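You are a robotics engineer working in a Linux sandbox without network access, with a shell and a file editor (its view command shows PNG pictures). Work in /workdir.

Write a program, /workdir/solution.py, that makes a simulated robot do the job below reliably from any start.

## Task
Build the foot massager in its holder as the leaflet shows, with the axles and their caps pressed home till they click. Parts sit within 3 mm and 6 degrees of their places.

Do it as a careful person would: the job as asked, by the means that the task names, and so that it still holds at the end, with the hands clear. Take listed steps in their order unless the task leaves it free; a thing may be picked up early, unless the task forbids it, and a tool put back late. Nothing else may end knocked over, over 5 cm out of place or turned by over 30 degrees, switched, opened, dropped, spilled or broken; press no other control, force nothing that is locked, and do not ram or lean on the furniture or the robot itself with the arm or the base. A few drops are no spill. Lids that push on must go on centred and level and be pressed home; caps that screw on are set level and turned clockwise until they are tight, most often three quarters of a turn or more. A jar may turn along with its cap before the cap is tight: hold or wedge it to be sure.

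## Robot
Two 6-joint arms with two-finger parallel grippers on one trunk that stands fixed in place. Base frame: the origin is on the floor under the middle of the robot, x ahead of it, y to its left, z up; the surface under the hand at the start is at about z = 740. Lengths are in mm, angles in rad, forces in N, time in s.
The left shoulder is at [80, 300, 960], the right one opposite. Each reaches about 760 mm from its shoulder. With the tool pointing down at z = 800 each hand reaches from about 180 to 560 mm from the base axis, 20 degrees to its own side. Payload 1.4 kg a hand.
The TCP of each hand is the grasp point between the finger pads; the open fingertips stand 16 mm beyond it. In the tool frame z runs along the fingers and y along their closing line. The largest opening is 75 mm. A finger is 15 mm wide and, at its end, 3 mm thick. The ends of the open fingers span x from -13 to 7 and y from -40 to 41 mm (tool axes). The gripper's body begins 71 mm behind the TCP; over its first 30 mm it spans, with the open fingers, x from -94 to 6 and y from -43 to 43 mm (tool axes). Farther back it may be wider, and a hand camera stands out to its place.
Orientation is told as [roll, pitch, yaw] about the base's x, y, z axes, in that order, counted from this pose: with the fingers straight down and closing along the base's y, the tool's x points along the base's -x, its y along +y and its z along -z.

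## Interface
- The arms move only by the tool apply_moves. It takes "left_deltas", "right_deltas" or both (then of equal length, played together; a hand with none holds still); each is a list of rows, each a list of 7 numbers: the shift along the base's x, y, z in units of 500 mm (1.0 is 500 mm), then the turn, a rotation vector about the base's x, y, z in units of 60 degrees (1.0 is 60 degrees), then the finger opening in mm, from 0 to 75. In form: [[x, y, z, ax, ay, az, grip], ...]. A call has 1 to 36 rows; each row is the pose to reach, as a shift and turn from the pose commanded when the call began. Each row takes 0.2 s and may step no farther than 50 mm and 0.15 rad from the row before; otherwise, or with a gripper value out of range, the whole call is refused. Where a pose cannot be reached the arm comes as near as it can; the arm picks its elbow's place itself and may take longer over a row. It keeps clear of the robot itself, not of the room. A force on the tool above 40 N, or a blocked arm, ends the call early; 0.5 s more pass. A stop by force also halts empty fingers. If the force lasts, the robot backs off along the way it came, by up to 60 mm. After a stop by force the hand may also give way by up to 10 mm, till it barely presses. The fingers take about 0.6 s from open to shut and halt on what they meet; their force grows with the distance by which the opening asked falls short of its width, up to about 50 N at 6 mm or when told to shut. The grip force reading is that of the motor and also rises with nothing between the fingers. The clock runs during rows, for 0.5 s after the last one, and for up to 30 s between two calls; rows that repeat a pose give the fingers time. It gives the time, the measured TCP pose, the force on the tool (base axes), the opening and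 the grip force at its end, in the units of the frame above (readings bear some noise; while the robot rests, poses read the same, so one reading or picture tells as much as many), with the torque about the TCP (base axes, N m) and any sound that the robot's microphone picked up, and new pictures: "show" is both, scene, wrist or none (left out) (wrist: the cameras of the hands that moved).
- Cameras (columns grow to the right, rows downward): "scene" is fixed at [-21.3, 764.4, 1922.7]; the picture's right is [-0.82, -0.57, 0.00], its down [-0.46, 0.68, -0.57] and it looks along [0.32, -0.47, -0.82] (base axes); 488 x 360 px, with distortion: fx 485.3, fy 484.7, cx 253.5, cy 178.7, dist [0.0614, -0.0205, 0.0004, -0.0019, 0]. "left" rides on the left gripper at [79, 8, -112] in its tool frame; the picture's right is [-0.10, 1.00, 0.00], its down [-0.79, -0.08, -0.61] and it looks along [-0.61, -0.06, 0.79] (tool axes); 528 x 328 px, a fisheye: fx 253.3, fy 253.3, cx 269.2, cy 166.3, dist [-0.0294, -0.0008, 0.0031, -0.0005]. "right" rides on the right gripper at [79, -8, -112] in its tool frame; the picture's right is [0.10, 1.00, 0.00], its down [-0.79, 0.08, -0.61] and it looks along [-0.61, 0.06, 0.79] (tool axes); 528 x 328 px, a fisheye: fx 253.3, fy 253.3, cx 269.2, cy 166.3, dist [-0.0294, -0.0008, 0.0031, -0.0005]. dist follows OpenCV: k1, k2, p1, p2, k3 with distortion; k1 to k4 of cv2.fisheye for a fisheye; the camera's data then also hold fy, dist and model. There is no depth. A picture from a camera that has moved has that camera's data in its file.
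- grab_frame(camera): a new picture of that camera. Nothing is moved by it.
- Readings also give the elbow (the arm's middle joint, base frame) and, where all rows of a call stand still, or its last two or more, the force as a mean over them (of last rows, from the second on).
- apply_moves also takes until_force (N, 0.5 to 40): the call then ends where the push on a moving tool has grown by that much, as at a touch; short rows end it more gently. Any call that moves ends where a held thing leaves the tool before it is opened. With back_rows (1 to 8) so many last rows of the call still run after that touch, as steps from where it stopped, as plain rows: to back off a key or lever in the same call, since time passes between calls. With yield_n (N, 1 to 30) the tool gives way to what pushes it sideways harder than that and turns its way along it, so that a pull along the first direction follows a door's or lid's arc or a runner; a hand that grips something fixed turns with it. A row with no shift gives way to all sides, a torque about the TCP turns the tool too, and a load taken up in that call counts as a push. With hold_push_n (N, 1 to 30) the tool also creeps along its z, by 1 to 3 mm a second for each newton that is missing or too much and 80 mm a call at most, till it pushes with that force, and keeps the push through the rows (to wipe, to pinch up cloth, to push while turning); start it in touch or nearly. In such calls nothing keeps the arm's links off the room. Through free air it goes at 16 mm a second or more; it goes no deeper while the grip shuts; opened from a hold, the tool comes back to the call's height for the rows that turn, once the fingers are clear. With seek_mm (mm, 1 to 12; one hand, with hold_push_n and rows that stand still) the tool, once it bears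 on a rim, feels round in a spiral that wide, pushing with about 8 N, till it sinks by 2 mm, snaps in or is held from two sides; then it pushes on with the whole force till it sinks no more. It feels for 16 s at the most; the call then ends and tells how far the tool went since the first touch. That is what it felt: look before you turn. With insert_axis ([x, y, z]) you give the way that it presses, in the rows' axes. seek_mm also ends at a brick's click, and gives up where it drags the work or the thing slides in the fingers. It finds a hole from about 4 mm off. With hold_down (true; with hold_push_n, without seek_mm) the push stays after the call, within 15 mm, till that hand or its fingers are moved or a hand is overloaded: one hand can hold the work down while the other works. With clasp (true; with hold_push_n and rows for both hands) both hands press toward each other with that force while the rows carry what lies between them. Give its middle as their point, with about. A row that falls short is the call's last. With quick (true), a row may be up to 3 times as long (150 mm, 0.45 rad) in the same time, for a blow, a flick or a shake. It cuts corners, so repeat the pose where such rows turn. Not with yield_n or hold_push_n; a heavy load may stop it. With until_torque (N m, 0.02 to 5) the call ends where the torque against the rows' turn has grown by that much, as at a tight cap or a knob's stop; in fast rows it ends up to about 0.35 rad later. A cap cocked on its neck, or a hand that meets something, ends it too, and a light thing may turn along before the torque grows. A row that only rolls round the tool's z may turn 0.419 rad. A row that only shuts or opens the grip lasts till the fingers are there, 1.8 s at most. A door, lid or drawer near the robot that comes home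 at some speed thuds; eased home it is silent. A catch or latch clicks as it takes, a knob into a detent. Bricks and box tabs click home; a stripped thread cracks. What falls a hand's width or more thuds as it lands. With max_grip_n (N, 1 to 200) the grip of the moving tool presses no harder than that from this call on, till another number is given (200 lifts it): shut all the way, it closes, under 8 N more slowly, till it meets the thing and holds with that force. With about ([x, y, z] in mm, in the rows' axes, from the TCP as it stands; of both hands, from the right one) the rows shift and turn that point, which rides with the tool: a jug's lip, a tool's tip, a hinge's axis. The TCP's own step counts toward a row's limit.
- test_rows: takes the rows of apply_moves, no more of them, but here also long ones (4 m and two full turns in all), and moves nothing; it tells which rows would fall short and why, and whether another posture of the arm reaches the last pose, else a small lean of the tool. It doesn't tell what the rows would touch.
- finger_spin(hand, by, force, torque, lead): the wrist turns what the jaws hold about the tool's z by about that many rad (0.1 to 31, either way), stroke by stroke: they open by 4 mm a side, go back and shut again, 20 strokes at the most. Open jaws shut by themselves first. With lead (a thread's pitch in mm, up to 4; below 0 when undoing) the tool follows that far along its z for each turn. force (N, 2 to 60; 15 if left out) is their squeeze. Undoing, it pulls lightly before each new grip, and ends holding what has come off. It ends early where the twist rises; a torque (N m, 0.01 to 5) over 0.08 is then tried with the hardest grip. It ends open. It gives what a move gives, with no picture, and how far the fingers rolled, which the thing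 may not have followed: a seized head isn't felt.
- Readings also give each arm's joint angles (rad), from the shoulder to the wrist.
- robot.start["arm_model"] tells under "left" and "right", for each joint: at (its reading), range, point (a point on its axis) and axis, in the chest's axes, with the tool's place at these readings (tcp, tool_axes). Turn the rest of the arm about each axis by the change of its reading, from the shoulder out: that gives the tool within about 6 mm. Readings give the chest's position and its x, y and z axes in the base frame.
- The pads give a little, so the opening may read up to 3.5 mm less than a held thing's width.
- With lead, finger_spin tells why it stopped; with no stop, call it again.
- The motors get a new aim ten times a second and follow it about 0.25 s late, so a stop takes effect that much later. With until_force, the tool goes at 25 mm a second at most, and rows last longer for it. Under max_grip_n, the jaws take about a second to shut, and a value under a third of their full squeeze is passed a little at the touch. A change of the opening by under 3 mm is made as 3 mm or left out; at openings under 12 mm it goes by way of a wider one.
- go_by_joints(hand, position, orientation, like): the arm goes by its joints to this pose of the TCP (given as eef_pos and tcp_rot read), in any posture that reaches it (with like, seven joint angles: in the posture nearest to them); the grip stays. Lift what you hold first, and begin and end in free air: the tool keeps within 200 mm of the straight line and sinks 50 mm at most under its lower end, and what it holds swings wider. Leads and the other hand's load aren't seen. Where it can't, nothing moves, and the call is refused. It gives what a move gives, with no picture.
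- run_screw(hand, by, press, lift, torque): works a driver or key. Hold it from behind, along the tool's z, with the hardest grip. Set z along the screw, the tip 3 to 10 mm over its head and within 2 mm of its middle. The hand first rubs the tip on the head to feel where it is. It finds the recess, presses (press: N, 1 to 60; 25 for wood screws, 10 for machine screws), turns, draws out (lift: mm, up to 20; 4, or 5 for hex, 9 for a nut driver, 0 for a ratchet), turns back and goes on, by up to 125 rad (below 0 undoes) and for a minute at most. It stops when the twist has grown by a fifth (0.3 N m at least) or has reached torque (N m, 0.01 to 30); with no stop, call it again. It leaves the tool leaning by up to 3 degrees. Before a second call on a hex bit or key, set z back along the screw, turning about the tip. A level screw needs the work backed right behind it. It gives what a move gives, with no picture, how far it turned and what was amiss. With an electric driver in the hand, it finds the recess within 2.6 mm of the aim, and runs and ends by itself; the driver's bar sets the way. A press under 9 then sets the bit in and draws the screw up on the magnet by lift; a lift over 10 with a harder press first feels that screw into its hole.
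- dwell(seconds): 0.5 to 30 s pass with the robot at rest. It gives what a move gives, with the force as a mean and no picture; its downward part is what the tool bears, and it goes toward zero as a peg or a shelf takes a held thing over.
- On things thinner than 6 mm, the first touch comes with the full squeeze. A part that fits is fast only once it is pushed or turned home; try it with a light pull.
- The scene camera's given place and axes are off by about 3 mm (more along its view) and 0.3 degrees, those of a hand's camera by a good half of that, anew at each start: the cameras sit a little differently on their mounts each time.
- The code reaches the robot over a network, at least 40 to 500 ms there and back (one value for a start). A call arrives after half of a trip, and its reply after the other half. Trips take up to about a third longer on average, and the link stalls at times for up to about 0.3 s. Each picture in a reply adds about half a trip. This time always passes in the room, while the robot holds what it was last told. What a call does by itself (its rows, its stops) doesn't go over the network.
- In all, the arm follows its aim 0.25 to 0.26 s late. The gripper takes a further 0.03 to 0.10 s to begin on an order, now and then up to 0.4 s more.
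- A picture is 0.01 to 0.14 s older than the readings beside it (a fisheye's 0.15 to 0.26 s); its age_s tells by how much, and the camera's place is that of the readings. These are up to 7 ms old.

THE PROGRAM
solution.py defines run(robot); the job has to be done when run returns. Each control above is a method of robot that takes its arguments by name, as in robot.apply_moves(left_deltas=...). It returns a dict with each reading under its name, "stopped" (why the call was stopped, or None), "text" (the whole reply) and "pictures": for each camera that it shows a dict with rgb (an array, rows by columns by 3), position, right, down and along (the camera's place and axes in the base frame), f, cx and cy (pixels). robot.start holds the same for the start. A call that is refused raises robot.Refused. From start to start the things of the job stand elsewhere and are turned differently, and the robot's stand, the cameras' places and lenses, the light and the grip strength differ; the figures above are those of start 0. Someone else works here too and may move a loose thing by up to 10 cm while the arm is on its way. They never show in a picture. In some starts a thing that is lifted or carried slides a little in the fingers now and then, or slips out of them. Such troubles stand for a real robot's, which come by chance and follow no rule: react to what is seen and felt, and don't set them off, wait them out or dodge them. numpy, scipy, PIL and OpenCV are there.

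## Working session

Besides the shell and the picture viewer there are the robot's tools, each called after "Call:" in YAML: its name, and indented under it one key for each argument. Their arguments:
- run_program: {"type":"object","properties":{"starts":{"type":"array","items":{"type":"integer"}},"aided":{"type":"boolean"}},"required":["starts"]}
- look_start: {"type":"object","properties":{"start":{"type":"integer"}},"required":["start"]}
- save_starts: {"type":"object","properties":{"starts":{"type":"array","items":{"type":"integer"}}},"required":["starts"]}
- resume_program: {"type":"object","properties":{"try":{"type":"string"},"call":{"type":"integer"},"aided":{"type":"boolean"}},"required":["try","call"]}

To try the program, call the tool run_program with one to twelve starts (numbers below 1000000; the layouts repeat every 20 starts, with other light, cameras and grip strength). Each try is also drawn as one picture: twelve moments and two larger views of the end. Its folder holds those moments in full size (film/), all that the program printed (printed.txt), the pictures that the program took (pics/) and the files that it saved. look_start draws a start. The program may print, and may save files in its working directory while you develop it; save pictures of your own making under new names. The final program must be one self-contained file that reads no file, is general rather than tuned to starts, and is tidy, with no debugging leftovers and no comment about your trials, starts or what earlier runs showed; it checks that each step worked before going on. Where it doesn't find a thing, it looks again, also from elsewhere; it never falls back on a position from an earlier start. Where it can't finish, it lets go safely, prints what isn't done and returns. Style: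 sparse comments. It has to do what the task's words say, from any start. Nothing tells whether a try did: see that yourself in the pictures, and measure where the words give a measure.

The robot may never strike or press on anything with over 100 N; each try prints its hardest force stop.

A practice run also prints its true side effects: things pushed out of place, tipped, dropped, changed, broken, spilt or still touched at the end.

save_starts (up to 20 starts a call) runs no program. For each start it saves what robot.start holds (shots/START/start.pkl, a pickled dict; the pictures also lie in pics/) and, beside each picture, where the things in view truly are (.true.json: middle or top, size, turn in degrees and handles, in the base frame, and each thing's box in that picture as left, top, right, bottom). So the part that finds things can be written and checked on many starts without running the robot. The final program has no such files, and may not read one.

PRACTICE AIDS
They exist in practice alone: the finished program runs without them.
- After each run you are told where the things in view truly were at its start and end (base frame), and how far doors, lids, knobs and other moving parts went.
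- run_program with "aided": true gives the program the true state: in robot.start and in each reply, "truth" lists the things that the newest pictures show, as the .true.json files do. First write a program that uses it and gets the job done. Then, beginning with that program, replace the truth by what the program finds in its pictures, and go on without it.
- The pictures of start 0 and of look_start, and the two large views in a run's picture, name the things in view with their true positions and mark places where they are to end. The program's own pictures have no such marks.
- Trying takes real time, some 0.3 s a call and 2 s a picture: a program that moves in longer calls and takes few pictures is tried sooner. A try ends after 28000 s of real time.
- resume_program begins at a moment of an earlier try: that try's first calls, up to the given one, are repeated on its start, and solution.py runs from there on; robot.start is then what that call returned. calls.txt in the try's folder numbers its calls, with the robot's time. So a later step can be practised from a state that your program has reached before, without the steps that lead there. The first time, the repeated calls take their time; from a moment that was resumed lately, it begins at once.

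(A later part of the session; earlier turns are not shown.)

```bash
cd /workdir; cat src/90_*.py
```

```text
# Slacks and spreads: three shifts in mm and three turns in rad.
ROUGH = np.array([2.5, 2.5, 2.5, 0.04, 0.04, 0.04])
FINE = np.array([0.8, 0.8, 3.0, 0.02, 0.02, 0.15])
PLUMB = np.array([1.4, 1.4, 4.0, 0.1, 0.1, 0.2])
BOARD = np.array([1, 1, 1, 1, 1, 0.1])
SEATED = np.array([0.6, 0.6, 1.2, 0.006, 0.006, 0.005])
SLIDE = np.array([1.5, 0.2, 1.5, 0.01, 0.04, 0.01])
PATIENCE = 40


class Job(Rig):
    def __init__(self, robot):
        super().__init__(robot)
        self.plan, self.failures, self.slips, self.sought = Planner(self), 0, 0, 0
        self.steps = [[Seat(kind, k - len(kinds) // 2, height) for k, kind in enumerate(kinds)]
                      for kinds, height in STEPS]
        self.seats = [seat for step in self.steps for seat in step]

    @property
    def clicked(self):
        return "snap" in self.sounds or "click" in self.sounds

    def survey(self):
        for arm in self.arms:
            self.drive(arm, np.linspace(arm.angles, self.perch(arm, np.degrees(arm.angles[0])), 10))
        self.overview(0)
        for arm in self.arms:
            for waist, roll in ((30, 0), (25, 70), (-15, -70), (-30, 0)):
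                self.drive(arm, np.linspace(arm.angles, self.perch(arm, waist, roll), 10), 40)
                self.look(arm)
        self.overview(1)
        self.scour(lambda: all(len(self.map.of(family)) >= count for family, count in STOCK.items()))
        if not self.map.of("holder"):
            raise Trouble("the holder is not to be seen")
        self.holder = self.map.of("holder")[0]

    def overview(self, which):
        for arm in self.arms:
            self.park(arm, self.asides(arm)[which])
        self.look(self.scene)

    def scour(self, found):
        """Looks over the table, from above and then patch by patch, until found() holds."""
        for which in (0, 1):
            if not found():
                self.overview(which)
        for y, x in grid((-110, 110, -330, 330, -550, 550), (280, 540)):
            if found():
                return
            arm = self.peer(np.array([x, y, TABLE]), 330, 1.0)
            if arm:
                self.look(arm)

    def peer(self, target, distance, steepness):
        """Aims the nearer hand's camera at a place on the table; gives that arm if it got there."""
        def worth(eyes):
            return -3 * np.abs(unit(eyes - target)[:, 2] - steepness) - 3.3 * np.abs(norm(eyes - target) / distance - 1)

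        arm = self.arms[int(target[1] < 0)]
        self.park(self.other(arm))
        return arm if self.observe(arm, target[None], worth) else None

    def examine(self, part):
        """Finds a fallen part anew from close by, where it shows which way up it lies."""
        arm = self.peer(part.hulls()[0].mean(0), 150 + part.kind.height / 2, 0.75)
        if arm:
            known = list(self.map.things)
            self.map.lose(part)
            self.look(arm)
            for thing in self.map.things:
                thing.examined |= thing not in known

    def loose(self, kind=None):
        """The free parts of a kind, or else all that lie on the table."""
        return [part for part in self.map.things if part.parent in (None, *self.map.of("stand"))
                and (part.kind is kind if kind else part.kind.family in ("roller", "board", "cap"))]

    def make_way(self, arm, postures):
        other = self.other(arm)
        if not self.apart(other, other.angles, [arm.balls(q, 75) for q in postures]):
            self.park(other)

    def go(self, arm, frame, *later):
        postures = arm.posture(np.array([frame, *later]))
        self.make_way(arm, postures)
        self.travel(arm, postures[0])

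    def sight(self, arm, part, kind):
        self.map.loosen(part, [1, 1, 0, 0, 0, 0.02])
        self.look(arm)
        if part not in self.map.things or part.gainsaid or part.kind is not kind:
            raise Missing(f"the {kind.name} is not where it was")

    def take(self, arm, part, goal):
        kind, local, giver = part.kind, inverse(part.frame) @ goal, self.other(arm)
        arm.grip = OPENING[kind.family]
        part.tries += 1
        if part is giver.load:
            self.drive(arm, self.route(arm, arm.posture(approach(kind, goal))))
        else:
            self.go(arm, approach(kind, goal), goal)
        self.sight(arm, part, kind)
        if np.isinf(self.plan.strain(arm, (part.frame @ local)[None], arm.grip, 0, skip=[part])[0]):
            raise Trouble(f"something is in the way of the {kind.name}")
        self.glide(arm, part.frame @ local)
        self.sight(arm, part, kind)
        self.settle(arm, part.frame @ local, np.zeros(3), ROUGH)
        self.grip(arm, 0)
        if not arm.holds(kind):
            self.grip(arm, OPENING[kind.family])
            self.glide(arm, approach(kind, arm.frame))
            raise Missing(f"the {kind.name} is not between the fingers")
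        self.map.hand_over(part, arm)
        arm.load, part.tries = part, 0
        self.map.loosen(part, np.r_[0.7, 2, 0.7, np.array([0.03, 0.02, 0.03]) * (kind is not CAP)])
        if part is giver.load:
            giver.load = None
            self.let_go(giver, kind)
        self.measure(arm)

    def fetch(self, parts, seat, now=True):
        arm, part, goal = self.plan.fetch(parts, seat, now)
        stand = part.parent
        self.take(arm, part, goal)
        self.lift(arm, 52)
        if stand in self.map.things:
            self.map.loosen(stand, [4, 4, 0, 0, 0, 0.05])
        return arm

    def supply(self, seat):
        """Gets a part for the seat into a hand."""
        self.look(self.scene)
        self.scour(lambda: self.loose(seat.kind) and (self.sought == self.slips or not self.map.lost))
        self.sought = self.slips
        for part in self.loose(seat.kind):
            if part.fallen and not part.examined and part in self.map.things:
                self.examine(part)
        for part in self.loose(seat.kind):
            self.plan.orient(part)
        if len(self.loose(seat.kind)) == 1:
            obstacle = self.plan.obstacle(self.loose(seat.kind)[0], self.loose())
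            if obstacle:
                self.set_aside(obstacle)
        return self.fetch(self.loose(seat.kind), seat)

    def seat_for(self, part):
        return [seat for seat in self.seats if seat.kind is part.kind][-1]

    def set_aside(self, part):
        self.put_down(self.fetch([part], self.seat_for(part), now=False))

    def put_down(self, arm):
        self.leave(arm, self.plan.deliver(arm, self.seat_for(arm.load), now=False)[1])

    def hand_on(self, arm, seat):
        give, take = self.plan.meeting(arm, seat)
        local = inverse(give @ arm.load.local) @ take
        self.go(arm, give)
        self.ease(arm)
        self.check(arm, [arm])
        self.take(self.other(arm), arm.load, arm.load.frame @ local)

    def lift(self, arm, height):
        lifted = shifted(arm.frame, height * UP)
        for _ in range(3):
            if lifted[2, 3] - arm.frame[2, 3] > 6:
                self.glide(arm, lifted, 10)

    def check(self, arm, eyes):
        """Finds the load anew in the fingers, where it may have slid."""
        part = arm.load
        if arm.holds(part.kind):
            modes = lever(part.local[:3, 3]).T * np.repeat([1, part.kind is not CAP], 3)[:, None]
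            self.map.loosen(part, SLIDE[:, None] * modes)
            slips = np.vstack([SLIDE[:, None] * modes / 2, 0.07 * modes[4], 7 * arm.frame[2, :3] @ modes[:3]])
            self.map.fit(self.measure(*eyes), [part], [(part, slips)])
        if not arm.holds(part.kind):
            raise Trouble(f"the {part.kind.name} has slipped out")

    def let_go(self, arm, kind):
        self.grip(arm, 2 * kind.block[1] + 16)
        self.glide(arm, approach(kind, arm.frame))

    def leave(self, arm, goal):
        part = arm.load
        spot = goal @ part.local
        self.go(arm, shifted(goal, 45 * UP), goal)
        self.check(arm, [arm])
        self.glide(arm, shifted(spot, 6 * UP) @ inverse(part.local))
        self.settle(arm, shifted(spot, -1 * UP) @ inverse(part.local), np.zeros(3), ROUGH)
        place = np.r_[part.place[:2], TABLE + part.kind.block[1] * (lean(spot) > 45)]
        self.map.put(part, None, pose(place, spot[:3, :3]), [3, 3, 0.15, 0.002, 0.002, 0.06])
        arm.load = None
        self.let_go(arm, part.kind)
        self.look(arm)

    def framework(self):
        """The seats of the axles and boards that stand in the holder."""
        return [seat for seat in self.seats if seat.part and seat.part.parent is self.holder]

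    def sway(self):
        """Allows for the axles to lean: they do so at a touch and stay so, and each board ties them closer."""
        seats, modes = self.framework(), np.zeros((len(self.map.doubt), 3))
        for seat in seats:
            rise = seat.height + AXLE_DEPTH
            modes[seat.part.index, :2] = lever(rise * UP)[:, 3:5]
            if seat.kind is AXLE:
                modes[seat.part.index[3], 2] = seat.slot
                self.map.loosen(seat.part, np.array([0, 0, 0, 0.012, 0.012, 0]) / 4 ** max(len(seats) - 3, 0))
            else:
                modes[seat.part.index[4:], 1:] = np.diag([0, -rise / PITCH])
        self.map.doubt += 0.008 ** 2 * modes @ modes.T

    def enter(self, seat):
        """Enters the part in the map at its seat; rollers and caps go with their axle."""
        if seat.kind.family in ("roller", "cap"):
            axle = self.steps[0][seat.slot + 1]
            self.map.put(seat.part, axle.part, inverse(axle.local) @ seat.local, SEATED)
        else:
            self.map.put(seat.part, self.holder, seat.local, SEATED)

    def release(self, arm, seat):
        arm.load = None
        self.enter(seat)
        self.let_go(arm, seat.kind)

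    def offset(self, seat):
        """How far the top of a fitted part is off its place, in the holder's axes."""
        return carry(inverse(self.holder.frame @ seat.local) @ seat.part.frame, seat.kind.height * UP) - seat.kind.height * UP

    def mouth(self, seat, plumb=False):
        """Where the underside of the part first meets what it fits on or in; with plumb, were all upright."""
        local = seat.local @ pose(seat.entry * UP)
        if seat.kind is CAP and not plumb:
            board = self.steps[-2][0]
            local[:2, 3] = carry(board.part.local @ inverse(board.local), local[:3, 3])[:2]
        elif seat.kind is not AXLE and not plumb:
            offsets = np.array([self.offset(axle) for axle in self.steps[0]])
            if seat.kind.family == "board":
                local = bump(local, np.r_[offsets.mean(0), 0, 0, (offsets[2, 1] - offsets[0, 1]) / 2 / PITCH])
            else:
                local = shifted(local, offsets[seat.slot + 1])
        return self.holder.frame @ local

    def aligned(self, arm, seat, rise, plumb=False):
        """The tool pose that holds the load on the axis of its seat, this far above the mouth."""
        mouth = self.mouth(seat, plumb)
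        yaw = heading(inverse(mouth) @ arm.load.frame)
        if seat.kind.family == "board":
            yaw = np.pi * round(yaw / np.pi)
        return mouth @ standing(0, 0, yaw, rise) @ inverse(arm.load.local)

    def depth(self, arm, seat):
        return -carry(inverse(self.mouth(seat)), arm.load.place)[2]

    def watch(self, arm, seat, postures):
        """Brings the other camera to where it sees the mouth from the side."""
        other, target = self.other(arm), self.mouth(seat)[:3, 3]
        sight = unit((target - (arm.truly(postures[0]) @ arm.camera)[:3, 3]) * [1, 1, 0])

        def worth(eyes):
            way = unit(target - eyes)
            return -np.abs(norm(target - eyes) - 190) / 100 - 2 * np.abs(way @ sight) - 2 * np.abs(way[:, 2] + 0.4)

        avoid = [arm.balls(q, 50) for q in postures]
        if not other.load and self.observe(other, target + grid((0,), (0,), (-30, seat.hover + 10)), worth, avoid):
            return [arm, other]
        self.make_way(arm, postures)
        return [arm]

    def swing(self, arm, seat, rise):
        """The posture from which the shoulder alone, which keeps to its arc, lowers the load into the mouth."""
        q = arm.posture(self.aligned(arm, seat, 0))
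        rate = lever(arm.load.place - arm.frame[:3, 3]) @ arm.jacobian(q) @ SHOULDER
        return q + SHOULDER * rise / rate[2], rate

    def line_up(self, arm, seat, eyes):
        """Holds the load just over the mouth; after a miss, a little aside, each time another way."""
        self.sway()
        self.check(arm, eyes)
        self.drive(arm, np.linspace(arm.angles, self.swing(arm, seat, 11)[0], 8)[1:], 8)
        self.ease(arm)
        aside = turn(2, 2.4 * seat.misses)[0] * min(0.6 * seat.misses, 1.6)
        slack = FINE * BOARD ** (seat.kind.family == "board")
        for _ in range(4):
            self.measure(*eyes)
            q, rate = self.swing(arm, seat, 7)
            if self.settle(arm, shifted(arm.truly(q), aside), arm.load.local[:3, 3], slack, rate) < 3:
                break

    def dip(self, arm, seat, depth):
        """Lowers the load by the shoulder alone, to this depth or until something holds it up."""
        start, first, rate = arm.q, self.depth(arm, seat), self.swing(arm, seat, 0)[1][2]
        aim, reached = start + SHOULDER * arm.drag(start), first
        for stride in (max(4.5 - first, 3), *[3 if seat.kind in PUSH else 14] * 4):
            give = (start - arm.q)[1] * rate - (reached - first)
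            if reached > depth - 1 or give > (3.5 if reached < 4 or seat.kind is AXLE else 7):
                break
            aim = aim - SHOULDER * min(stride, depth - reached) / rate
            self.send(arm, arm.spaced(np.array([arm.aim, aim]), 4))
            reached = self.depth(arm, seat)
            if arm.force[2] > 4.5:
                break

    def true_up(self, arm, seat):
        """Draws the axles upright by the load that sits on them."""
        local = arm.load.local
        point = carry(local, inverse(local)[2, 3] * UP)
        slack = PLUMB * BOARD ** (seat.kind.family == "board")
        with contextlib.suppress(Trouble):
            if self.settle(arm, self.aligned(arm, seat, -self.depth(arm, seat), plumb=True), point, slack):
                tied = seat.kind.family == "board" or len(self.framework()) > 3
                for other in self.framework():
                    if tied or other.slot == seat.slot:
                        self.enter(other)
                self.sway()

    def press(self, arm, least, most):
        """Pushes the load straight down, harder and harder, till it clicks."""
        start = arm.q.copy()
        least, most = np.minimum([least, most], arm.might(arm.q[None])[0])
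        with contextlib.suppress(Trouble):
            for force in np.linspace(least, most, int((most - least) / 3.5) + 2):
                if self.clicked or arm.force[2] > 33:
                    break
                self.send(arm, arm.spaced(np.array([arm.aim, arm.pushing(start, force)]), 10), rest=2)
        with contextlib.suppress(Trouble):
            self.send(arm, arm.spaced(np.array([arm.aim, (arm.q + start) / 2]), 15))
        return self.clicked

    def thread(self, arm, seat, eyes):
        """Rollers and boards slide home by themselves once they are well on the axles."""
        self.dip(arm, seat, max(THREAD, self.depth(arm, seat) + 10))
        if self.depth(arm, seat) > 7:
            seat.part, seat.done = arm.load, True
            self.true_up(arm, seat)

    def plant(self, arm, seat, eyes):
        """An axle that has gone in but has not clicked stays in: pulling it would lift the base board."""
        if seat.done:
            return self.true_up(arm, seat)
        if not seat.part:
            self.dip(arm, seat, 12)
            touch = self.depth(arm, seat)
            if touch > 10 or not self.press(arm, 8, 18) and self.depth(arm, seat) < touch + 2:
                arm.load.local = arm.load.local @ pose((touch - 1) * UP)
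                return
        seat.part = arm.load
        seat.done = self.clicked or self.press(arm, 18, PUSH[AXLE])

    def cap(self, arm, seat, eyes):
        """A cap is pressed with the axles upright, and they are left so."""
        if not seat.part:
            self.dip(arm, seat, 5.5)
            self.measure(*eyes)
            if self.depth(arm, seat) < 3.5:
                return
        seat.part = arm.load
        with contextlib.suppress(Trouble):
            if not seat.done:
                self.true_up(arm, seat)
                self.dip(arm, seat, 8)
                self.press(arm, 8, PUSH[CAP])
                self.sway()
                self.check(arm, eyes)
            if seat.done or self.clicked or self.depth(arm, seat) > 5:
                self.true_up(arm, seat)
            else:
                seat.part = None
        seat.done |= self.clicked

    def attach(self, arm, seat, eyes):
        self.sounds = ""
        {AXLE: self.plant, CAP: self.cap}.get(seat.kind, self.thread)(arm, seat, eyes)

    def fit(self, arm, seat, goal):
        postures = arm.posture(shifted(goal, (seat.entry + np.array([seat.hover, -min(THREAD, seat.entry)]))[:, None] * UP))
        postures = np.vstack([postures, arm.pushing(postures[1], PUSH.get(seat.kind, 0) * np.array([[0.5], [1]]))])
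        self.make_way(arm, postures[:1])
        self.travel(arm, postures[0])
        try:
            eyes = self.watch(arm, seat, postures)
            for _ in range(4):
                self.line_up(arm, seat, eyes)
                self.attach(arm, seat, eyes)
                if seat.part:
                    return
                seat.misses += 1
                self.glide(arm, self.aligned(arm, seat, seat.hover - 15), 8)
            raise Trouble(f"{seat} does not go on")
        finally:
            # What slips out over its place may fall into it; the next look will tell.
            if not arm.holds(seat.kind):
                seat.part = arm.load
            if seat.part:
                self.release(arm, seat)

    def redo(self, seat):
        """Grips a part that is already in the massager, to set it right."""
        part = seat.part
        goal, arm = self.plan.take_over(part)
        postures = arm.pushing(arm.posture(goal), PUSH.get(seat.kind, 0) * np.array([[0], [0.5], [1]]))
        self.make_way(arm, postures)
        self.sway()
        try:
            self.take(arm, part, goal)
        except Missing:
            if part.tries > 1 and not seat.done:
                self.lose(part)
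            raise
        try:
            self.attach(arm, seat, self.watch(arm, seat, postures))
        finally:
            if seat.part:
                self.release(arm, seat)

    def crooked(self, seats, limit):
        """The seat, if any, whose part leans off its place by more than the limit."""
        worst = max(seats, key=lambda seat: norm(self.offset(seat)[:2]))
        return worst if norm(self.offset(worst)[:2]) > limit else None

    def lose(self, part):
        self.map.lose(part)
        self.slips += 1
        for seat in self.seats:
            if seat.part is part:
                seat.part, seat.done = None, False

    def recover(self):
        """Notes what has slipped out of a hand, and lifts the hands clear."""
        for arm in self.arms:
            with contextlib.suppress(Trouble):
                if arm.load:
                    self.ease(arm)
            if arm.load and not arm.holds(arm.load.kind):
                self.lose(arm.load)
                arm.load = None
            with contextlib.suppress(Trouble):
                if not arm.load and arm.grip == 0:
                    self.grip(arm, min(arm.width + 16, 75))
                if arm.frame[2, 3] < TABLE + 290:
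                    self.lift(arm, 40)

    def advance(self, seat):
        """Takes the next step toward filling the seat."""
        if seat.part and seat.kind not in PUSH:
            self.inspect([seat])
        if seat.part:
            return seat.done or self.redo(seat)
        arm = next((arm for arm in self.arms if arm.load), None) or self.supply(seat)
        if arm.load.kind is not seat.kind:
            return self.put_down(arm)
        action, goal = self.plan.deliver(arm, seat)
        if action == "fit":
            self.fit(arm, seat, goal)
        elif action == "pass":
            self.hand_on(arm, seat)
        else:
            self.leave(arm, goal)

    def attempt(self, step, *arguments):
        try:
            step(*arguments)
            return True
        except Trouble as trouble:
            self.failures += 1
            if self.failures > PATIENCE:
                raise
            print(f"Trying again: {trouble}.")
            self.recover()
            return False

    def straighten(self, seats, limit):
        for _ in seats:
            if self.crooked(seats, limit):
                self.attempt(self.redo, self.crooked(seats, limit))

    def mount(self, seat):
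        self.plan.whim = 0.0
        for _ in range(12):
            if not seat.done and not self.attempt(self.advance, seat):
                self.plan.whim += 0.7
                if seat.kind is RAIL and any(arm.load for arm in self.arms):
                    self.straighten(self.steps[0], 1.5)
        if not seat.done:
            raise Trouble(f"{seat} could not be fitted")

    def clear_up(self):
        """Moves the parts that the massager would cut off."""
        for _ in range(6):
            arm = next((arm for arm in self.arms if arm.load), None)
            part = arm or next(filter(self.plan.stranded, self.loose()), None)
            if not part:
                return
            self.attempt(self.put_down if arm else self.set_aside, part)

    def inspect(self, step):
        """Looks at the parts of a step from the front, for any that has stuck on the way down."""
        middle = carry(self.holder.frame, (BASE_TOP + max(step[0].height, 0) + step[0].kind.height / 2) * UP)
        front = self.holder.frame[:3, 1] * -np.sign(self.holder.frame[0, 1])
        targets = middle + grid((0,), (-65, 65), (-20, 30))

        def worth(eyes):
            way = unit(eyes - middle)
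            return -np.abs(norm(eyes - middle) - 220) / 100 + 3 * way @ front - 2 * np.abs(way[:, 2] - 0.3)

        arm = self.arms[int(middle[1] < 0)]
        self.park(self.other(arm))
        if self.observe(arm, targets, worth):
            self.sway()
            view, = self.measure(arm)
            for seat in step if step[0].kind not in PUSH else ():
                if self.map.vacant(view, seat.part):
                    self.map.fit([view], astray=[(seat.part, np.array([1, 1, seat.entry / 2, 0.01, 0.03, 0.01]))])
                seat.done = self.offset(seat)[2] < 4
                if self.map.vacant(view, seat.part):
                    self.lose(seat.part)

    def build(self):
        if not self.holder:
            self.survey()
            self.clear_up()
        for step in self.steps:
            rounds = itertools.count(1)
            while not all(seat.done for seat in step):
                if next(rounds) > 4:
                    raise Trouble(f"the {step[0].kind.name} and its like do not stay in place")
                for seat in step[::-1]:
                    self.mount(seat)
                self.attempt(self.inspect, step)
        for _ in range(2):
            if self.crooked(self.steps[-1], 2.0):
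                self.attempt(self.redo, self.crooked(self.steps[-1], 2.0))
                self.attempt(self.inspect, self.steps[-1])

    def withdraw(self):
        """Sets down what a hand still holds and takes both hands out of the way."""
        for arm in self.arms * 2:
            try:
                if arm.load:
                    self.leave(arm, self.plan.unload(arm))
            except Trouble:
                self.recover()
        for arm in self.arms * 2:
            with contextlib.suppress(Trouble):
                self.park(arm)


def run(robot):
    job = Job(robot)
    try:
        job.build()
    except Trouble as trouble:
        print(f"Giving up: {trouble}.")
    job.withdraw()
    undone = [str(seat) for seat in job.seats if not seat.done]
    print("Not fitted: " + "; ".join(undone) + "." if undone else "The massager is built.")
```

```bash
cd /workdir; cat src/10_*.py src/20_*.py src/40_*.py src/80_*.py
```

```text
"""Builds the foot massager: axles, rollers, rail, rollers, end board and caps, as the leaflet shows."""
import contextlib
import functools
import itertools

import cv2
import numpy as np
from scipy.spatial.distance import cdist
from scipy.spatial.transform import Rotation

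TABLE = 740.0
UP = np.array([0.0, 0.0, 1.0])
DOWN = np.diag([-1.0, 1.0, -1.0])


class Trouble(Exception):
    """A step did not work."""


class Blocked(Trouble):
    """An arm finds no free way."""


class Missing(Trouble):
    """A part is not where it should be."""


def norm(v):
    return np.linalg.norm(v, axis=-1)


def unit(v):
    return v / (norm(v)[..., None] + 1e-12)


def turn(axis, angle):
    c, s = np.cos(angle), np.sin(angle)
    rot = np.zeros(np.shape(angle) + (3, 3))
    i, j = (axis + 1) % 3, (axis + 2) % 3
    rot[..., axis, axis] = 1
    rot[..., i, i] = rot[..., j, j] = c
    rot[..., j, i], rot[..., i, j] = s, -s
    return rot


def spin(vector):
    return Rotation.from_rotvec(vector).as_matrix()


def pose(place, rot=np.eye(3)):
    place = np.asarray(place, float)
    out = np.zeros(np.broadcast_shapes(place.shape[:-1], rot.shape[:-2]) + (4, 4))
    out[..., :3, :3], out[..., :3, 3], out[..., 3, 3] = rot, place, 1
    return out


def inverse(frame):
    return np.linalg.inv(frame)


def carry(frame, points):
    return np.asarray(points, float) @ np.swapaxes(frame[..., :3, :3], -1, -2) + (
        frame[..., None, :3, 3] if frame.ndim > 2 else frame[:3, 3])


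def bump(frame, step):
    """The frame shifted by step[:3] and turned about its own origin by step[3:]."""
    step = np.asarray(step, float)
    return pose(frame[..., :3, 3] + step[..., :3], spin(step[..., 3:]) @ frame[..., :3, :3])


def shifted(frame, shift):
    return pose(frame[..., :3, 3] + shift, frame[..., :3, :3])


def gap(frame, other):
    """The step that bumps other onto frame."""
    rot = frame[..., :3, :3] @ np.swapaxes(other[..., :3, :3], -1, -2)
    return np.concatenate([frame[..., :3, 3] - other[..., :3, 3], Rotation.from_matrix(rot).as_rotvec()], -1)


def standing(x, y, yaw=0.0, z=TABLE):
    return pose(np.stack(np.broadcast_arrays(x, y, z), -1), turn(2, yaw))


def heading(frame):
    return np.arctan2(frame[..., 1, 0], frame[..., 0, 0])


def lean(frame):
    return np.degrees(np.arccos(np.clip(frame[..., 2, 2], -1, 1)))


def tool(yaw, tilt):
    """Fingers leaning from straight down toward the heading yaw by tilt, their closing line level."""
    return turn(2, yaw) @ turn(1, -np.radians(tilt)) @ DOWN


def grid(*axes):
    return np.array(list(itertools.product(*axes)), float)


def lathe(profile, n=32):
    a = np.arange(n) * 2 * np.pi / n
    return np.vstack([np.c_[r * np.cos(a), r * np.sin(a), np.full(n, z)] for r, z in profile])


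def slab(length, width, bottom, top, corner):
    a = np.concatenate([np.linspace(0.001, 1.57, 5) + k * np.pi / 2 for k in range(4)])
    way = np.c_[np.cos(a), np.sin(a)]
    rim = np.sign(way) * [length / 2 - corner, width / 2 - corner] + corner * way
    return np.vstack([np.c_[rim, np.full(len(rim), z)] for z in (bottom, top)])


# Each kind has its origin in the middle of its underside. A block is (half length, half width, corner, bottom, top).
PITCH, STAND_PITCH = 46.0, 48.0
BASE_TOP, AXLE_LENGTH, AXLE_DEPTH = 23.7, 224.0, 14.0
LEAFLET_SLOPE = pose([0, 0, 0], turn(1, -np.radians(61)))


class Kind:
    def __init__(self, name, family, hulls, block, holes=(), colour="wood"):
        self.name, self.family, self.hulls, self.block, self.colour = name, family, hulls, block, colour
        self.holes = [lathe([(radius, z)]) + [x, 0, 0] for x, z, radius in holes]
        self.height, self.grooves = block[4], 4.5 * (family == "roller")


def end_for_end(kind):
    return pose(kind.height * UP, turn(1, np.pi))


def lying(kind, span, step):
    """Poses of a round part on its side with its middle over the origin, at headings step degrees apart."""
    yaws = np.radians(np.arange(0, span, step))
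    return standing(0, 0, yaws, 0) @ pose([-kind.height / 2, 0, kind.block[1]], turn(1, np.pi / 2))


def three_holes(z, radius):
    return [(k * PITCH, z, radius) for k in (-1, 0, 1)]


RIBBED = Kind("ribbed roller", "roller", [lathe([(15.5, 0.6), (18.9, 3.8), (18.9, 38.0), (15.5, 41.6)])],
              (19, 19, 19, 0, 42), [(0, 40.5, 5.5)])
KNOBBED = Kind("knobbed roller", "roller", [lathe([(15.3, 0.4), (18.0, 5.0), (18.0, 37.0), (15.3, 41.6)])],
               (19, 19, 19, 0, 42), [(0, 40.7, 5.5)])
END = Kind("end board", "board", [slab(150.3, 50.2, 0, 17.8, 8)], (75, 25, 8, 0, 18), three_holes(17.7, 5.3))
RAIL = Kind("middle rail", "board", [slab(150.3, 50.2, 0, 13.8, 8)], (75, 25, 8, 0, 14), three_holes(13.8, 5.2))
CAP = Kind("cap", "cap", [lathe([(10.5, 0), (10.9, 0.6), (10.9, 10), (10.3, 12.3), (8.8, 14), (5, 15.8)])],
           (11, 11, 11, 0, 16), colour="red")
AXLE = Kind("axle", "axle", [lathe([(3.3, 0), (5, 2), (5, AXLE_LENGTH - 2), (3.3, AXLE_LENGTH)])],
            (5, 5, 5, 0, AXLE_LENGTH))
HOLDER = Kind("holder", "holder", [slab(209.1, 94.8, 0, 5.6, 0.5), slab(150, 50, 6, BASE_TOP, 8)],
              (105, 48, 1, 0, 24), three_holes(BASE_TOP, 5.1))
STAND = Kind("axle stand", "stand", [slab(149.5, 79.8, 0, 39.7, 2)], (75, 40, 1, 0, 40))
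LEAFLET = Kind("leaflet", "leaflet", [grid((1, 298.5), (-211, 211), (0,))], (300, 213, 1, -60, 2), colour="white")
STOCK, SURPLUS = {"holder": 1, "stand": 1, "board": 2, "roller": 12, "cap": 3, "axle": 3}, 3
ANY_WAY = standing(0, 0, np.radians(np.arange(0, 180, 5)), 0)
UPRIGHT = [(HOLDER, standing(0, 0, np.radians([86, 90, 94]), 0)), (STAND, ANY_WAY), (END, ANY_WAY),
           (RIBBED, ANY_WAY[:1]), (CAP, ANY_WAY[:1])]
TOPPLED = [(RIBBED, lying(RIBBED, 180, 10)), (AXLE, lying(AXLE, 180, 1.5)),
           (CAP, [end_for_end(CAP), *lying(CAP, 360, 15)])]
FITTINGS = (HOLDER, STAND)
SHADES = {"roller": (KNOBBED, RIBBED), "board": (RAIL, END)}

# The robot's shelf, trunk and shoulders.
FIXTURES = [(pose([40, 0, 800]), (124, 444, 1, 0, 58)), (pose([0, 0, 800]), (45, 45, 45, 0, 900)),
            (pose([60, 300, 800]), (62, 62, 62, 0, 215)), (pose([60, -300, 800]), (62, 62, 62, 0, 215))]


def shelved(eye, rays):
    """Whether the rays from eye meet the robot's shelf."""
    ends = [(corner - eye) / (rays + 1e-9) for corner in ([-84, -444, 800], [166, 444, 860])]
    return np.minimum(*ends).max(-1).clip(0) < np.maximum(*ends).min(-1)


def hand_hulls(opening):
    """Fingers and gripper body in the tool frame."""
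    hulls = [grid((-94, 8), (-46, 46), (-101, -66))]
    for side in (-1, 1):
        tip, waist, root = (grid((x, 7), (side * opening / 2, side * (opening / 2 + thick)), depths)
                            for x, thick, depths in ((-9, 3, (16,)), (-25, 8, (-12,)), (-92, 30, (-56, -68))))
        hulls += [np.vstack([tip, waist]), np.vstack([waist, root])]
    return hulls


@functools.lru_cache(None)
def hand_balls(opening, sign):
    """Spheres (x, y, z, radius) that cover the hand in the tool frame."""
    balls = []
    for z, far, radius in ((13.5, -9, 2.5), (9, -11, 2.5), (4, -14, 3), (-2, -18, 3.5), (-9, -23, 4.5), (-18, -33, 6),
                           (-29, -48, 8), (-42, -66, 11), (-56, -90, 14)):
        for x in np.linspace(far + radius, 7 - radius, int((7 - far) / radius / 1.5)):
            balls += [(x, side * (opening / 2 + radius), z, radius) for side in (-1, 1)]
    balls += [(x, y, -80, 15) for x in np.linspace(-81, -7, 6) for y in np.linspace(-32, 32, 5)]
    balls += [(-72, y, -105, 22) for y in (-20, 0, 20)] + [(-44, 0, z, 33) for z in (-105, -130, -155, -180)]
    balls += [(x, -8 * sign, -123, 8) for x in range(-5, 80, 12)] + [(87, -8 * sign, -122, 18)]
    return np.array(balls)


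def kind_balls(kind):
    half, width, _, bottom, top = kind.block
    if kind.family == "board":
        points, radius = grid(np.linspace(-66, 66, 12), np.linspace(-16, 16, 4), (top / 2,)), 9
    else:
        radius = min(width, top / 2)
        points = grid((0,), (0,), np.linspace(radius, top - radius, int(top / radius / 1.5)))
        if kind is CAP:
            points = lathe([(4, 7)], 6)
    return np.c_[points, np.full(len(points), radius)]


def block_distance(points, block):
    half, width, corner, bottom, top = block
    flat = np.abs(points[..., :2]) - [half - corner, width - corner]
    side = norm(np.maximum(flat, 0)) + np.minimum(flat.max(-1), 0) - corner
    over = np.abs(points[..., 2] - (top + bottom) / 2) - (top - bottom) / 2
    return np.hypot(np.maximum(side, 0), np.maximum(over, 0)) + np.minimum(np.maximum(side, over), 0)


JOINT_LOW = np.array([-2.583, -1.536, 0.40, -1.536, 0.035, -2.059])
JOINT_HIGH = np.array([3.019, 2.059, 3.054, 1.536, 3.107, 2.059])
JOINT_STIFFNESS = np.array([80.0, 80.0, 80.0, 10.0, 10.0, 10.0])
UPPER_ARM, FOREARM, WRIST, HAND = 264.0, np.array([245.0, 0, 60]), 74.0, np.array([44.0, 0, 166.3])

# What the motors do not tell: joint zeros, tool place and turn, base place and tilt, sag, and play.
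FAULT_MEAN = np.r_[np.zeros(17), 0, 0, 0.010, 0.015, -0.003, -0.001, -0.001, -0.0035, -0.0035, -0.0035]
FAULT_SPREAD = np.r_[np.full(6, 0.035), np.full(3, 3.0), np.full(3, 0.015), np.full(3, 6.0), 0.015, 0.02,
                     0.002, 0.004, 0.015, 0.015, np.full(6, 0.002)]


class Linkage:
    """The kinematics of one arm, for any number of postures at once."""

    def __init__(self, sign):
        self.sign = sign
        self.base = np.array([60.0, -300.0 * sign, 960.0])
        self.faults = FAULT_MEAN.copy()

    def chain(self, q):
        """The tool pose that the motors read, a point on each joint's axis, and the axes."""
        q, s = np.moveaxis(q, -1, 0), self.sign
        waist = turn(2, s * q[0])
        upper = waist @ turn(1, q[1])
        fore = upper @ turn(1, q[2] - np.pi / 2)
        wrist = fore @ turn(1, q[3] - np.pi / 2)
        hand = wrist @ turn(0, -s * (q[4] - np.pi / 2))
        rot = hand @ turn(2, -s * q[5]) @ DOWN
        links = [0 * waist[..., 0], 20 * waist[..., 0], UPPER_ARM * upper[..., 2], fore @ FOREARM,
                 -WRIST * wrist[..., 2], 0 * waist[..., 0]]
        points = self.base + np.cumsum(np.stack(links, -2), -2)
        axes = [s * waist[..., 2]] + [waist[..., 1]] * 3 + [-s * wrist[..., 0], -s * hand[..., 2]]
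        return pose(points[..., 5, :] + rot @ HAND, rot), points, np.stack(axes, -2)

    def forward(self, q):
        return self.chain(q)[0]

    def jacobian(self, q):
        frame, points, axes = self.chain(q)
        return np.vstack([np.cross(axes, frame[:3, 3] - points).T, axes.T])

    def pushing(self, q, force):
        """What to ask of the soft joints so that the tool, held up at q, bears straight down with this force."""
        frame, points, axes = self.chain(q)
        return q - force * np.cross(axes, frame[..., None, :3, 3] - points)[..., 2] / 1000 / JOINT_STIFFNESS

    def backward(self, frame):
        rot = frame[..., :3, :3]
        w = frame[..., :3, 3] - rot @ HAND - self.base
        waist = np.arctan2(w[..., 1], w[..., 0])
        m = turn(2, -waist) @ rot @ DOWN
        pitch = np.arctan2(m[..., 0, 2], m[..., 2, 2])
        out, high = norm(w[..., :2]) - 20 + WRIST * np.sin(pitch), w[..., 2] + WRIST * np.cos(pitch)
        fore = norm(FOREARM)
        bend = np.arccos(np.clip((out ** 2 + high ** 2 - UPPER_ARM ** 2 - fore ** 2) / (2 * UPPER_ARM * fore), -1, 1))
        shoulder = np.arctan2(out, high) - np.arctan2(fore * np.sin(bend), UPPER_ARM + fore * np.cos(bend))
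        elbow = bend + np.arctan2(FOREARM[2], FOREARM[0])
        return np.stack([self.sign * waist, shoulder, elbow, pitch + np.pi - shoulder - elbow,
                         np.pi / 2 + self.sign * np.arcsin(np.clip(m[..., 1, 2], -1, 1)),
                         -self.sign * np.arctan2(m[..., 1, 0], m[..., 1, 1])], -1)

    def weight(self, q):
        """The torque of the arm's own weight about each joint."""
        frame, points, axes = self.chain(q)
        masses = ((1.3, points[..., 1:3, :].mean(-2), 2), (1.0, points[..., 2:4, :].mean(-2), 3),
                  (0.45, points[..., 3, :], 3), (0.4, points[..., 4, :], 4),
                  (0.75, points[..., 4, :] + 70 * frame[..., :3, 2], 6))
        return sum((np.cross(at[..., None, :] - points, -9.81e-3 * mass * UP) * axes).sum(-1) * (np.arange(6) < joints)
                   for mass, at, joints in masses)

    def truly(self, q, play=0.0, faults=None):
        """Where the tool truly is at these readings; play tells the way that each joint last went."""
        f = self.faults if faults is None else faults
        sag = np.zeros(f.shape[:-1] + (6,))
        sag[..., 1:5] = f[..., 17:21]
        frame = self.forward(q + f[..., :6] + sag * self.weight(q) + f[..., 21:] * play)
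        footing = pose(self.base + f[..., 12:15], turn(0, f[..., 15]) @ turn(1, f[..., 16])) @ pose(-self.base)
        return footing @ frame @ pose(f[..., 6:9], spin(f[..., 9:12]))

    def posture(self, frame, play=0.0):
        """The readings at which the tool truly has this pose."""
        q = aim = self.backward(frame)
        for _ in range(4):
            q = q + aim - self.backward(self.truly(q, play))
        return q

    @staticmethod
    def leeway(q):
        return np.minimum(q - JOINT_LOW, JOINT_HIGH - q).min(-1)


# The leaflet's steps: what goes on the three axles, and how high above the base board.
STEPS = [((AXLE,) * 3, -AXLE_DEPTH), ((RIBBED, KNOBBED, RIBBED), 0), ((KNOBBED, RIBBED, KNOBBED), 42), ((RAIL,), 84),
         ((KNOBBED, RIBBED, KNOBBED), 98), ((RIBBED, KNOBBED, RIBBED), 140), ((END,), 182), ((CAP,) * 3, 201)]
OPENING = {"axle": 34, "roller": 58, "board": 70, "cap": 42}
PUSH = {AXLE: 42, CAP: 30}
THREAD = 18.0
TOWER = (75, 25, 8, 0, 242)
DETOUR, AWKWARD = 2.5, 3.0


class Seat:
    """The place of one part in the massager."""

    def __init__(self, kind, slot, height):
        self.kind, self.slot, self.height, self.part, self.done = kind, slot, height, None, False
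        self.local = pose([slot * PITCH, 0, BASE_TOP + height])
        self.entry = AXLE_DEPTH if kind is AXLE else AXLE_LENGTH - AXLE_DEPTH - height
        self.hover, self.misses = 60.0 if kind is AXLE else 30.0, 0

    def __str__(self):
        return f"the {self.kind.name} at {self.height:.0f} mm over hole {self.slot + 2}"


def pinch(along, bottom, tilt):
    """A hold with the very fingertips, which stay above this height in the part's frame."""
    height = bottom + 5 * (abs(np.cos(np.radians(tilt))) + abs(np.sin(np.radians(tilt))))
    return pose([along, 0, height], tool(0, tilt)) @ pose([-2, 0, -11])


@functools.lru_cache(None)
def grips(kind, toppled=False):
    """Ways to hold a part, as tool poses in its frame, and what speaks against each."""
    tilts = [-30, -20, -10, 0, *range(10, 56, 5)]
    if kind is AXLE:
        found = [(pose([0, 0, height], tool(0, tilt)) @ pose([3, 0, -3]), 3 * (height > 110))
                 for tilt, height in grid((60, 66, 72), (78, 90, 105, 150, 190))]
    elif kind.family == "roller":
        found = [(pose([0, 0, 27], tool(0, tilt)) @ pose([3, 0, -4]), tilt < 10) for tilt in tilts]
        found += [(pinch(0, 25, tilt), 1.5) for tilt in (-20, 0, 20, 30, 40, 45, 50, 55, 60)]
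    else:
        found = [(pinch(along, 2, tilt), (tilt < 0) + 0.3 * (along < -50))
                 for tilt, along in grid(tilts, (0,) if kind is CAP else (-60, -23, 0, 23))]
    if toppled:
        heights = {"axle": (105, 150), "roller": (25,), "cap": (9,)}[kind.family]
        for height, side, slant in grid(heights, (1, -1), (-24, -12, 0, 12, 24)):
            beyond = min(0.55 * kind.block[1] + 2, kind.block[1] - abs(slant) / 8)
            found.append((pose([0, 0, height], tool(0, side * (90 + slant))) @ pose([1, 0, beyond - 16]), 6 - beyond / 2))
        found += [(end_for_end(CAP) @ pinch(0, 2, tilt), 2) for tilt in (-30, 45, 50) if kind is CAP]
    return tuple(map(np.array, zip(*found)))


# Far from the robot a board can only be fitted with the fingers nearly level, a hold that the table does not allow.
LEVEL_HOLDS = np.array([pinch(-40, 1, tilt) for tilt in (70, 77, 84)])


def turns(kind):
    """The turns about its own axis that leave a part as it is."""
    return standing(0, 0, np.radians(np.arange(0, 360, 180 if kind.family == "board" else 12)), 0)


def approach(kind, frames):
    """Where the hand waits before it takes a part and after it has let go."""
    if kind is AXLE:
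        return frames @ pose([0, 0, -47])
    return shifted(frames, {"roller": 55, "board": 45, "cap": 36}[kind.family] * UP)


def cheapest(cost, frames):
    best = np.arange(len(cost)), cost.argmin(1)
    return cost[best], frames[best]


class Planner:
    """Rates the ways to take a part and to set it down; an infinite cost marks what cannot be done."""

    def __init__(self, rig):
        self.rig, self.whim = rig, 0.0

    def toppled(self, kind):
        return kind.family != "board" and any(part.fallen and part.kind is kind for part in self.rig.map.things)

    def grips(self, kind):
        return grips(kind, self.toppled(kind))

    def strain(self, arm, frames, opening, least, **options):
        """The cost of having the hand at each of these poses."""
        flat = frames.reshape(-1, 4, 4)
        cost = np.full(len(flat), np.inf)
        near = np.flatnonzero(arm.leeway(arm.backward(flat)) > -0.1) if len(flat) else []
        if len(near):
            q = arm.posture(flat[near])
            leeway = arm.leeway(q)
            good = (leeway > 0.05) & (norm(gap(arm.truly(q), flat[near]) * SELF_SPAN) < 1)
            if good.any():
                room = self.rig.clearance(arm, q[good], opening, alone=True, **options) - least
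                tight = 3 * np.exp(-np.maximum(room, -6) / 4) + 6 * np.exp(-leeway[good] / 0.11)
                cost[near[good]] = np.where(room > -6, tight, np.inf)
        return (cost + self.whim * self.rig.draw.random(len(cost))).reshape(frames.shape[:-2])

    @staticmethod
    def weakness(arm, kind, frames, cost):
        """The cost with what it adds that the hand cannot press hard at a pose."""
        good = np.isfinite(cost)
        if kind in PUSH and good.any():
            lack = np.maximum(PUSH[kind] - arm.might(arm.posture(frames[good])), 0)
            cost[good] += lack * (0.25 if kind is AXLE else 0.6)
        return cost

    def around(self, arm, kind, frame, holds, skip=(), built=False):
        """The cost and the tool pose of each way to take or leave a part at this frame, now or once all is built."""
        frames = frame @ turns(kind)[None] @ holds[:, None]
        tips = (frames @ pose(grid((-8, 6), (-17, 17), (16,)))[:, None, None])[..., 2, 3].min(0)
        cost = np.where((tips > TABLE - 2) & (np.abs(frames[..., 2, 1]) < 0.15), 0, np.inf)
        extra = [(self.rig.holder.frame, TOWER)] * built
        for way in (frames, approach(kind, frames), shifted(frames, (30 if kind is CAP else 50) * UP)):
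            good = np.isfinite(cost)
            here = self.strain(arm, way[good], OPENING[kind.family], 3, skip=skip, extra=extra)
            cost[good] = np.maximum(cost[good], here)
        return cost, frames

    def at_table(self, arm, kind, frame, holds, **options):
        return cheapest(*self.around(arm, kind, frame, holds, **options))

    def at_seat(self, arm, seat, holds):
        """For each hold, the least cost of fitting a part, and the tool pose with the part at its seat."""
        kind = seat.kind
        frames = self.rig.holder.frame @ seat.local @ turns(kind)[None] @ holds[:, None]
        cost = np.zeros(frames.shape[:2])
        for rise, least in ((seat.entry + seat.hover, 6), (seat.entry, 4), (max(seat.entry - THREAD - 6, 0), 2)):
            good = np.isfinite(cost)
            here = self.strain(arm, shifted(frames[good], rise * UP), 2 * kind.block[1] + 12, least)
            cost[good] = np.maximum(cost[good], here)
        return cheapest(self.weakness(arm, kind, frames, cost), frames)

    def passing(self, arm, seat, holds):
        """For each hold, the cost of fitting a part after handing it to the other arm."""
        by_its_end = (np.abs(holds[:, 0, 3]) > 55) & (-np.sign(holds[:, 0, 3]) * holds[:, 0, 2] > 0.2)
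        if seat.kind.family != "board":
            return np.full(len(holds), np.inf)
        return np.where(by_its_end, self.at_seat(self.rig.other(arm), seat, LEVEL_HOLDS)[0].min() + DETOUR, np.inf)

    def onward(self, seat):
        """For each arm and each of the grips, the cost of fitting a part without setting it down."""
        holds, against = self.grips(seat.kind)
        return {arm: np.minimum(self.at_seat(arm, seat, holds)[0], self.passing(arm, seat, holds)) + against
                for arm in self.rig.arms}

    def spots(self, kind):
        """Free places on the table, the roomiest first."""
        things = [thing for thing in self.rig.map.things if thing.parent not in self.rig.arms]
        places = grid(np.arange(245, 561, 15), np.arange(-435, 436, 15), (TABLE + 10,))
        room = np.min([block_distance(carry(inverse(thing.frame), places), thing.kind.block) for thing in things], 0)
        balls, found = kind_balls(kind), []
        rests = {"board": ANY_WAY[::6], "axle": []}.get(kind.family, ANY_WAY[:1])
        if kind is AXLE or self.toppled(kind):
            rests = [*rests, *shifted(lying(kind, 360, 60), 6 * (kind is CAP) * UP)]
        while room.max() > kind.block[1] + 16 and len(found) < min(20 * len(rests), 60):
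            place = places[room.argmax()]
            room[norm(places - place) < 65] = 0
            for frame in standing(*place[:2]) @ rests:
                if all((block_distance(carry(inverse(thing.frame) @ frame, balls[:, :3]), thing.kind.block)
                        - balls[:, 3]).min() > 14 for thing in things):
                    found.append(frame)
        return found

    def relays(self, seat):
        """Places to leave a part for a second grip: the cost of each grip there, and of fitting it from there."""
        kind, onward = seat.kind, self.onward(seat)
        for spot in self.spots(kind) if kind is not AXLE or self.toppled(kind) else ():
            there = {arm: self.at_table(arm, kind, spot, self.grips(kind)[0], built=True)[0] for arm in onward}
            yield spot, there, min((there[arm] + onward[arm]).min() for arm in onward) + DETOUR

    def fetch(self, parts, seat, now=True):
        """The best arm, part and tool pose to take it, to be fitted now or else only set aside."""
        kind, arms = seat.kind, self.rig.arms
        holds, against = self.grips(kind)
        starts = [(arm, part, *self.at_table(arm, kind, part.frame, holds, skip=[part])) for arm in arms for part in parts]

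        def ways(onward):
            return [((cost + onward[arm]).min() + part.tries, arm, part, frames[(cost + onward[arm]).argmin()])
                    for arm, part, cost, frames in starts]

        options = ways(self.onward(seat)) if now else []
        if parts and min([option[0] for option in options], default=np.inf) > AWKWARD:
            for _, there, rest in self.relays(seat):
                options += ways({arm: there[arm] + against + rest for arm in arms})
        return self.choose(options, f"no {kind.name} is within reach")

    def deliver(self, arm, seat, now=True):
        """What to do with the load: fit it, pass it to the other hand or leave it on the table; and the tool pose."""
        hold = inverse(arm.load.local)[None]
        cost, frames = self.at_seat(arm, seat, hold)
        options = [(cost[0], "fit", frames[0]), (self.passing(arm, seat, hold)[0], "pass", None)] * now
        if min([option[0] for option in options], default=np.inf) > AWKWARD:
            for spot, _, rest in self.relays(seat):
                cost, frames = self.at_table(arm, seat.kind, spot, hold)
                options.append((cost[0] + rest, "leave", frames[0]))
        return self.choose(options, f"the {seat.kind.name} can be neither fitted nor set down as it is held")

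    def unload(self, arm):
        """The tool pose that sets the load down on any free place."""
        kind, hold = arm.load.kind, inverse(arm.load.local)[None]
        spots = [shifted(spot, 10 * (kind is AXLE) * UP) for spot in self.spots(kind)]
        options = [option for spot in spots for option in zip(*self.at_table(arm, kind, spot, hold))]
        return self.choose(options, f"there is no place for the {kind.name}")[0]

    def meeting(self, giver, seat):
        """The tool poses of the giver and the taker at which a board changes hands."""
        taker, kind, old = self.rig.other(giver), seat.kind, inverse(giver.load.local)
        new = turns(kind)[int(old[0, 3] < 0)] @ LEVEL_HOLDS[self.at_seat(taker, seat, LEVEL_HOLDS)[0].argmin()]
        places = self.rig.draw.uniform([250, -250, 880, 0, -0.6], [450, 250, 1080, 2 * np.pi, 0.6], (6000, 5))
        frames = pose(places[:, :3], turn(2, places[:, 3]) @ turn(1, places[:, 4]))
        frames = frames[((frames @ new)[:, 1, 3] - (frames @ old)[:, 1, 3]) * giver.sign > 80]
        cost = sum(self.strain(arm, way, 70, 25, load=arm.load_balls()) for arm, hold in ((giver, old), (taker, new))
                   for way in (frames @ hold, approach(kind, frames @ hold)))
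        return self.choose(zip(cost, frames @ old, frames @ new), f"the hands cannot meet to pass the {kind.name}")

    def take_over(self, part):
        """The tool pose and the free arm that are best for gripping a part that is already in the massager."""
        options = []
        for arm in (arm for arm in self.rig.arms if not arm.load):
            cost, frames = self.around(arm, part.kind, part.frame, grips(part.kind)[0], skip=[part])
            options += zip(*cheapest(self.weakness(arm, part.kind, frames, cost / 2), frames), itertools.repeat(arm))
        return self.choose(options, f"the {part.kind.name} cannot be gripped again")

    def effort(self, part, gone=(), built=False):
        """The least cost of taking a part, were some things gone or the massager built."""
        holds, against = self.grips(part.kind)
        return min((self.at_table(arm, part.kind, part.frame, holds, skip=[part, *gone], built=built)[0] + against).min()
                   for arm in self.rig.arms)

    def orient(self, part):
        """Of a lying roller or axle either end may become the top."""
        if part.kind is not CAP and lean(part.frame) > 45:
            ways = [part.local, part.local @ end_for_end(part.kind)]
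            efforts = [self.effort(Thing(part.kind, way), [part]) + self.whim * self.rig.draw.random() for way in ways]
            part.local = ways[np.argmin(efforts)]

    def stranded(self, part):
        """Whether a part had better be moved before the massager stands in the way."""
        later = self.effort(part, self.rig.map.of("axle"), built=True)
        return later > AWKWARD and later > self.effort(part) + 1

    def obstacle(self, part, others):
        """Another loose part that is in the way of this one, if any."""
        now = self.effort(part)
        near = [other for other in others if other is not part and norm(other.place - part.place) < 220]
        return next((other for other in near if now > AWKWARD + 1 and self.effort(part, [other]) < now - 2), None)

    @staticmethod
    def choose(options, complaint):
        cost, *choice = min(options, key=lambda option: option[0], default=[np.inf])
        if np.isinf(cost):
            raise Trouble(complaint)
        return choice
```

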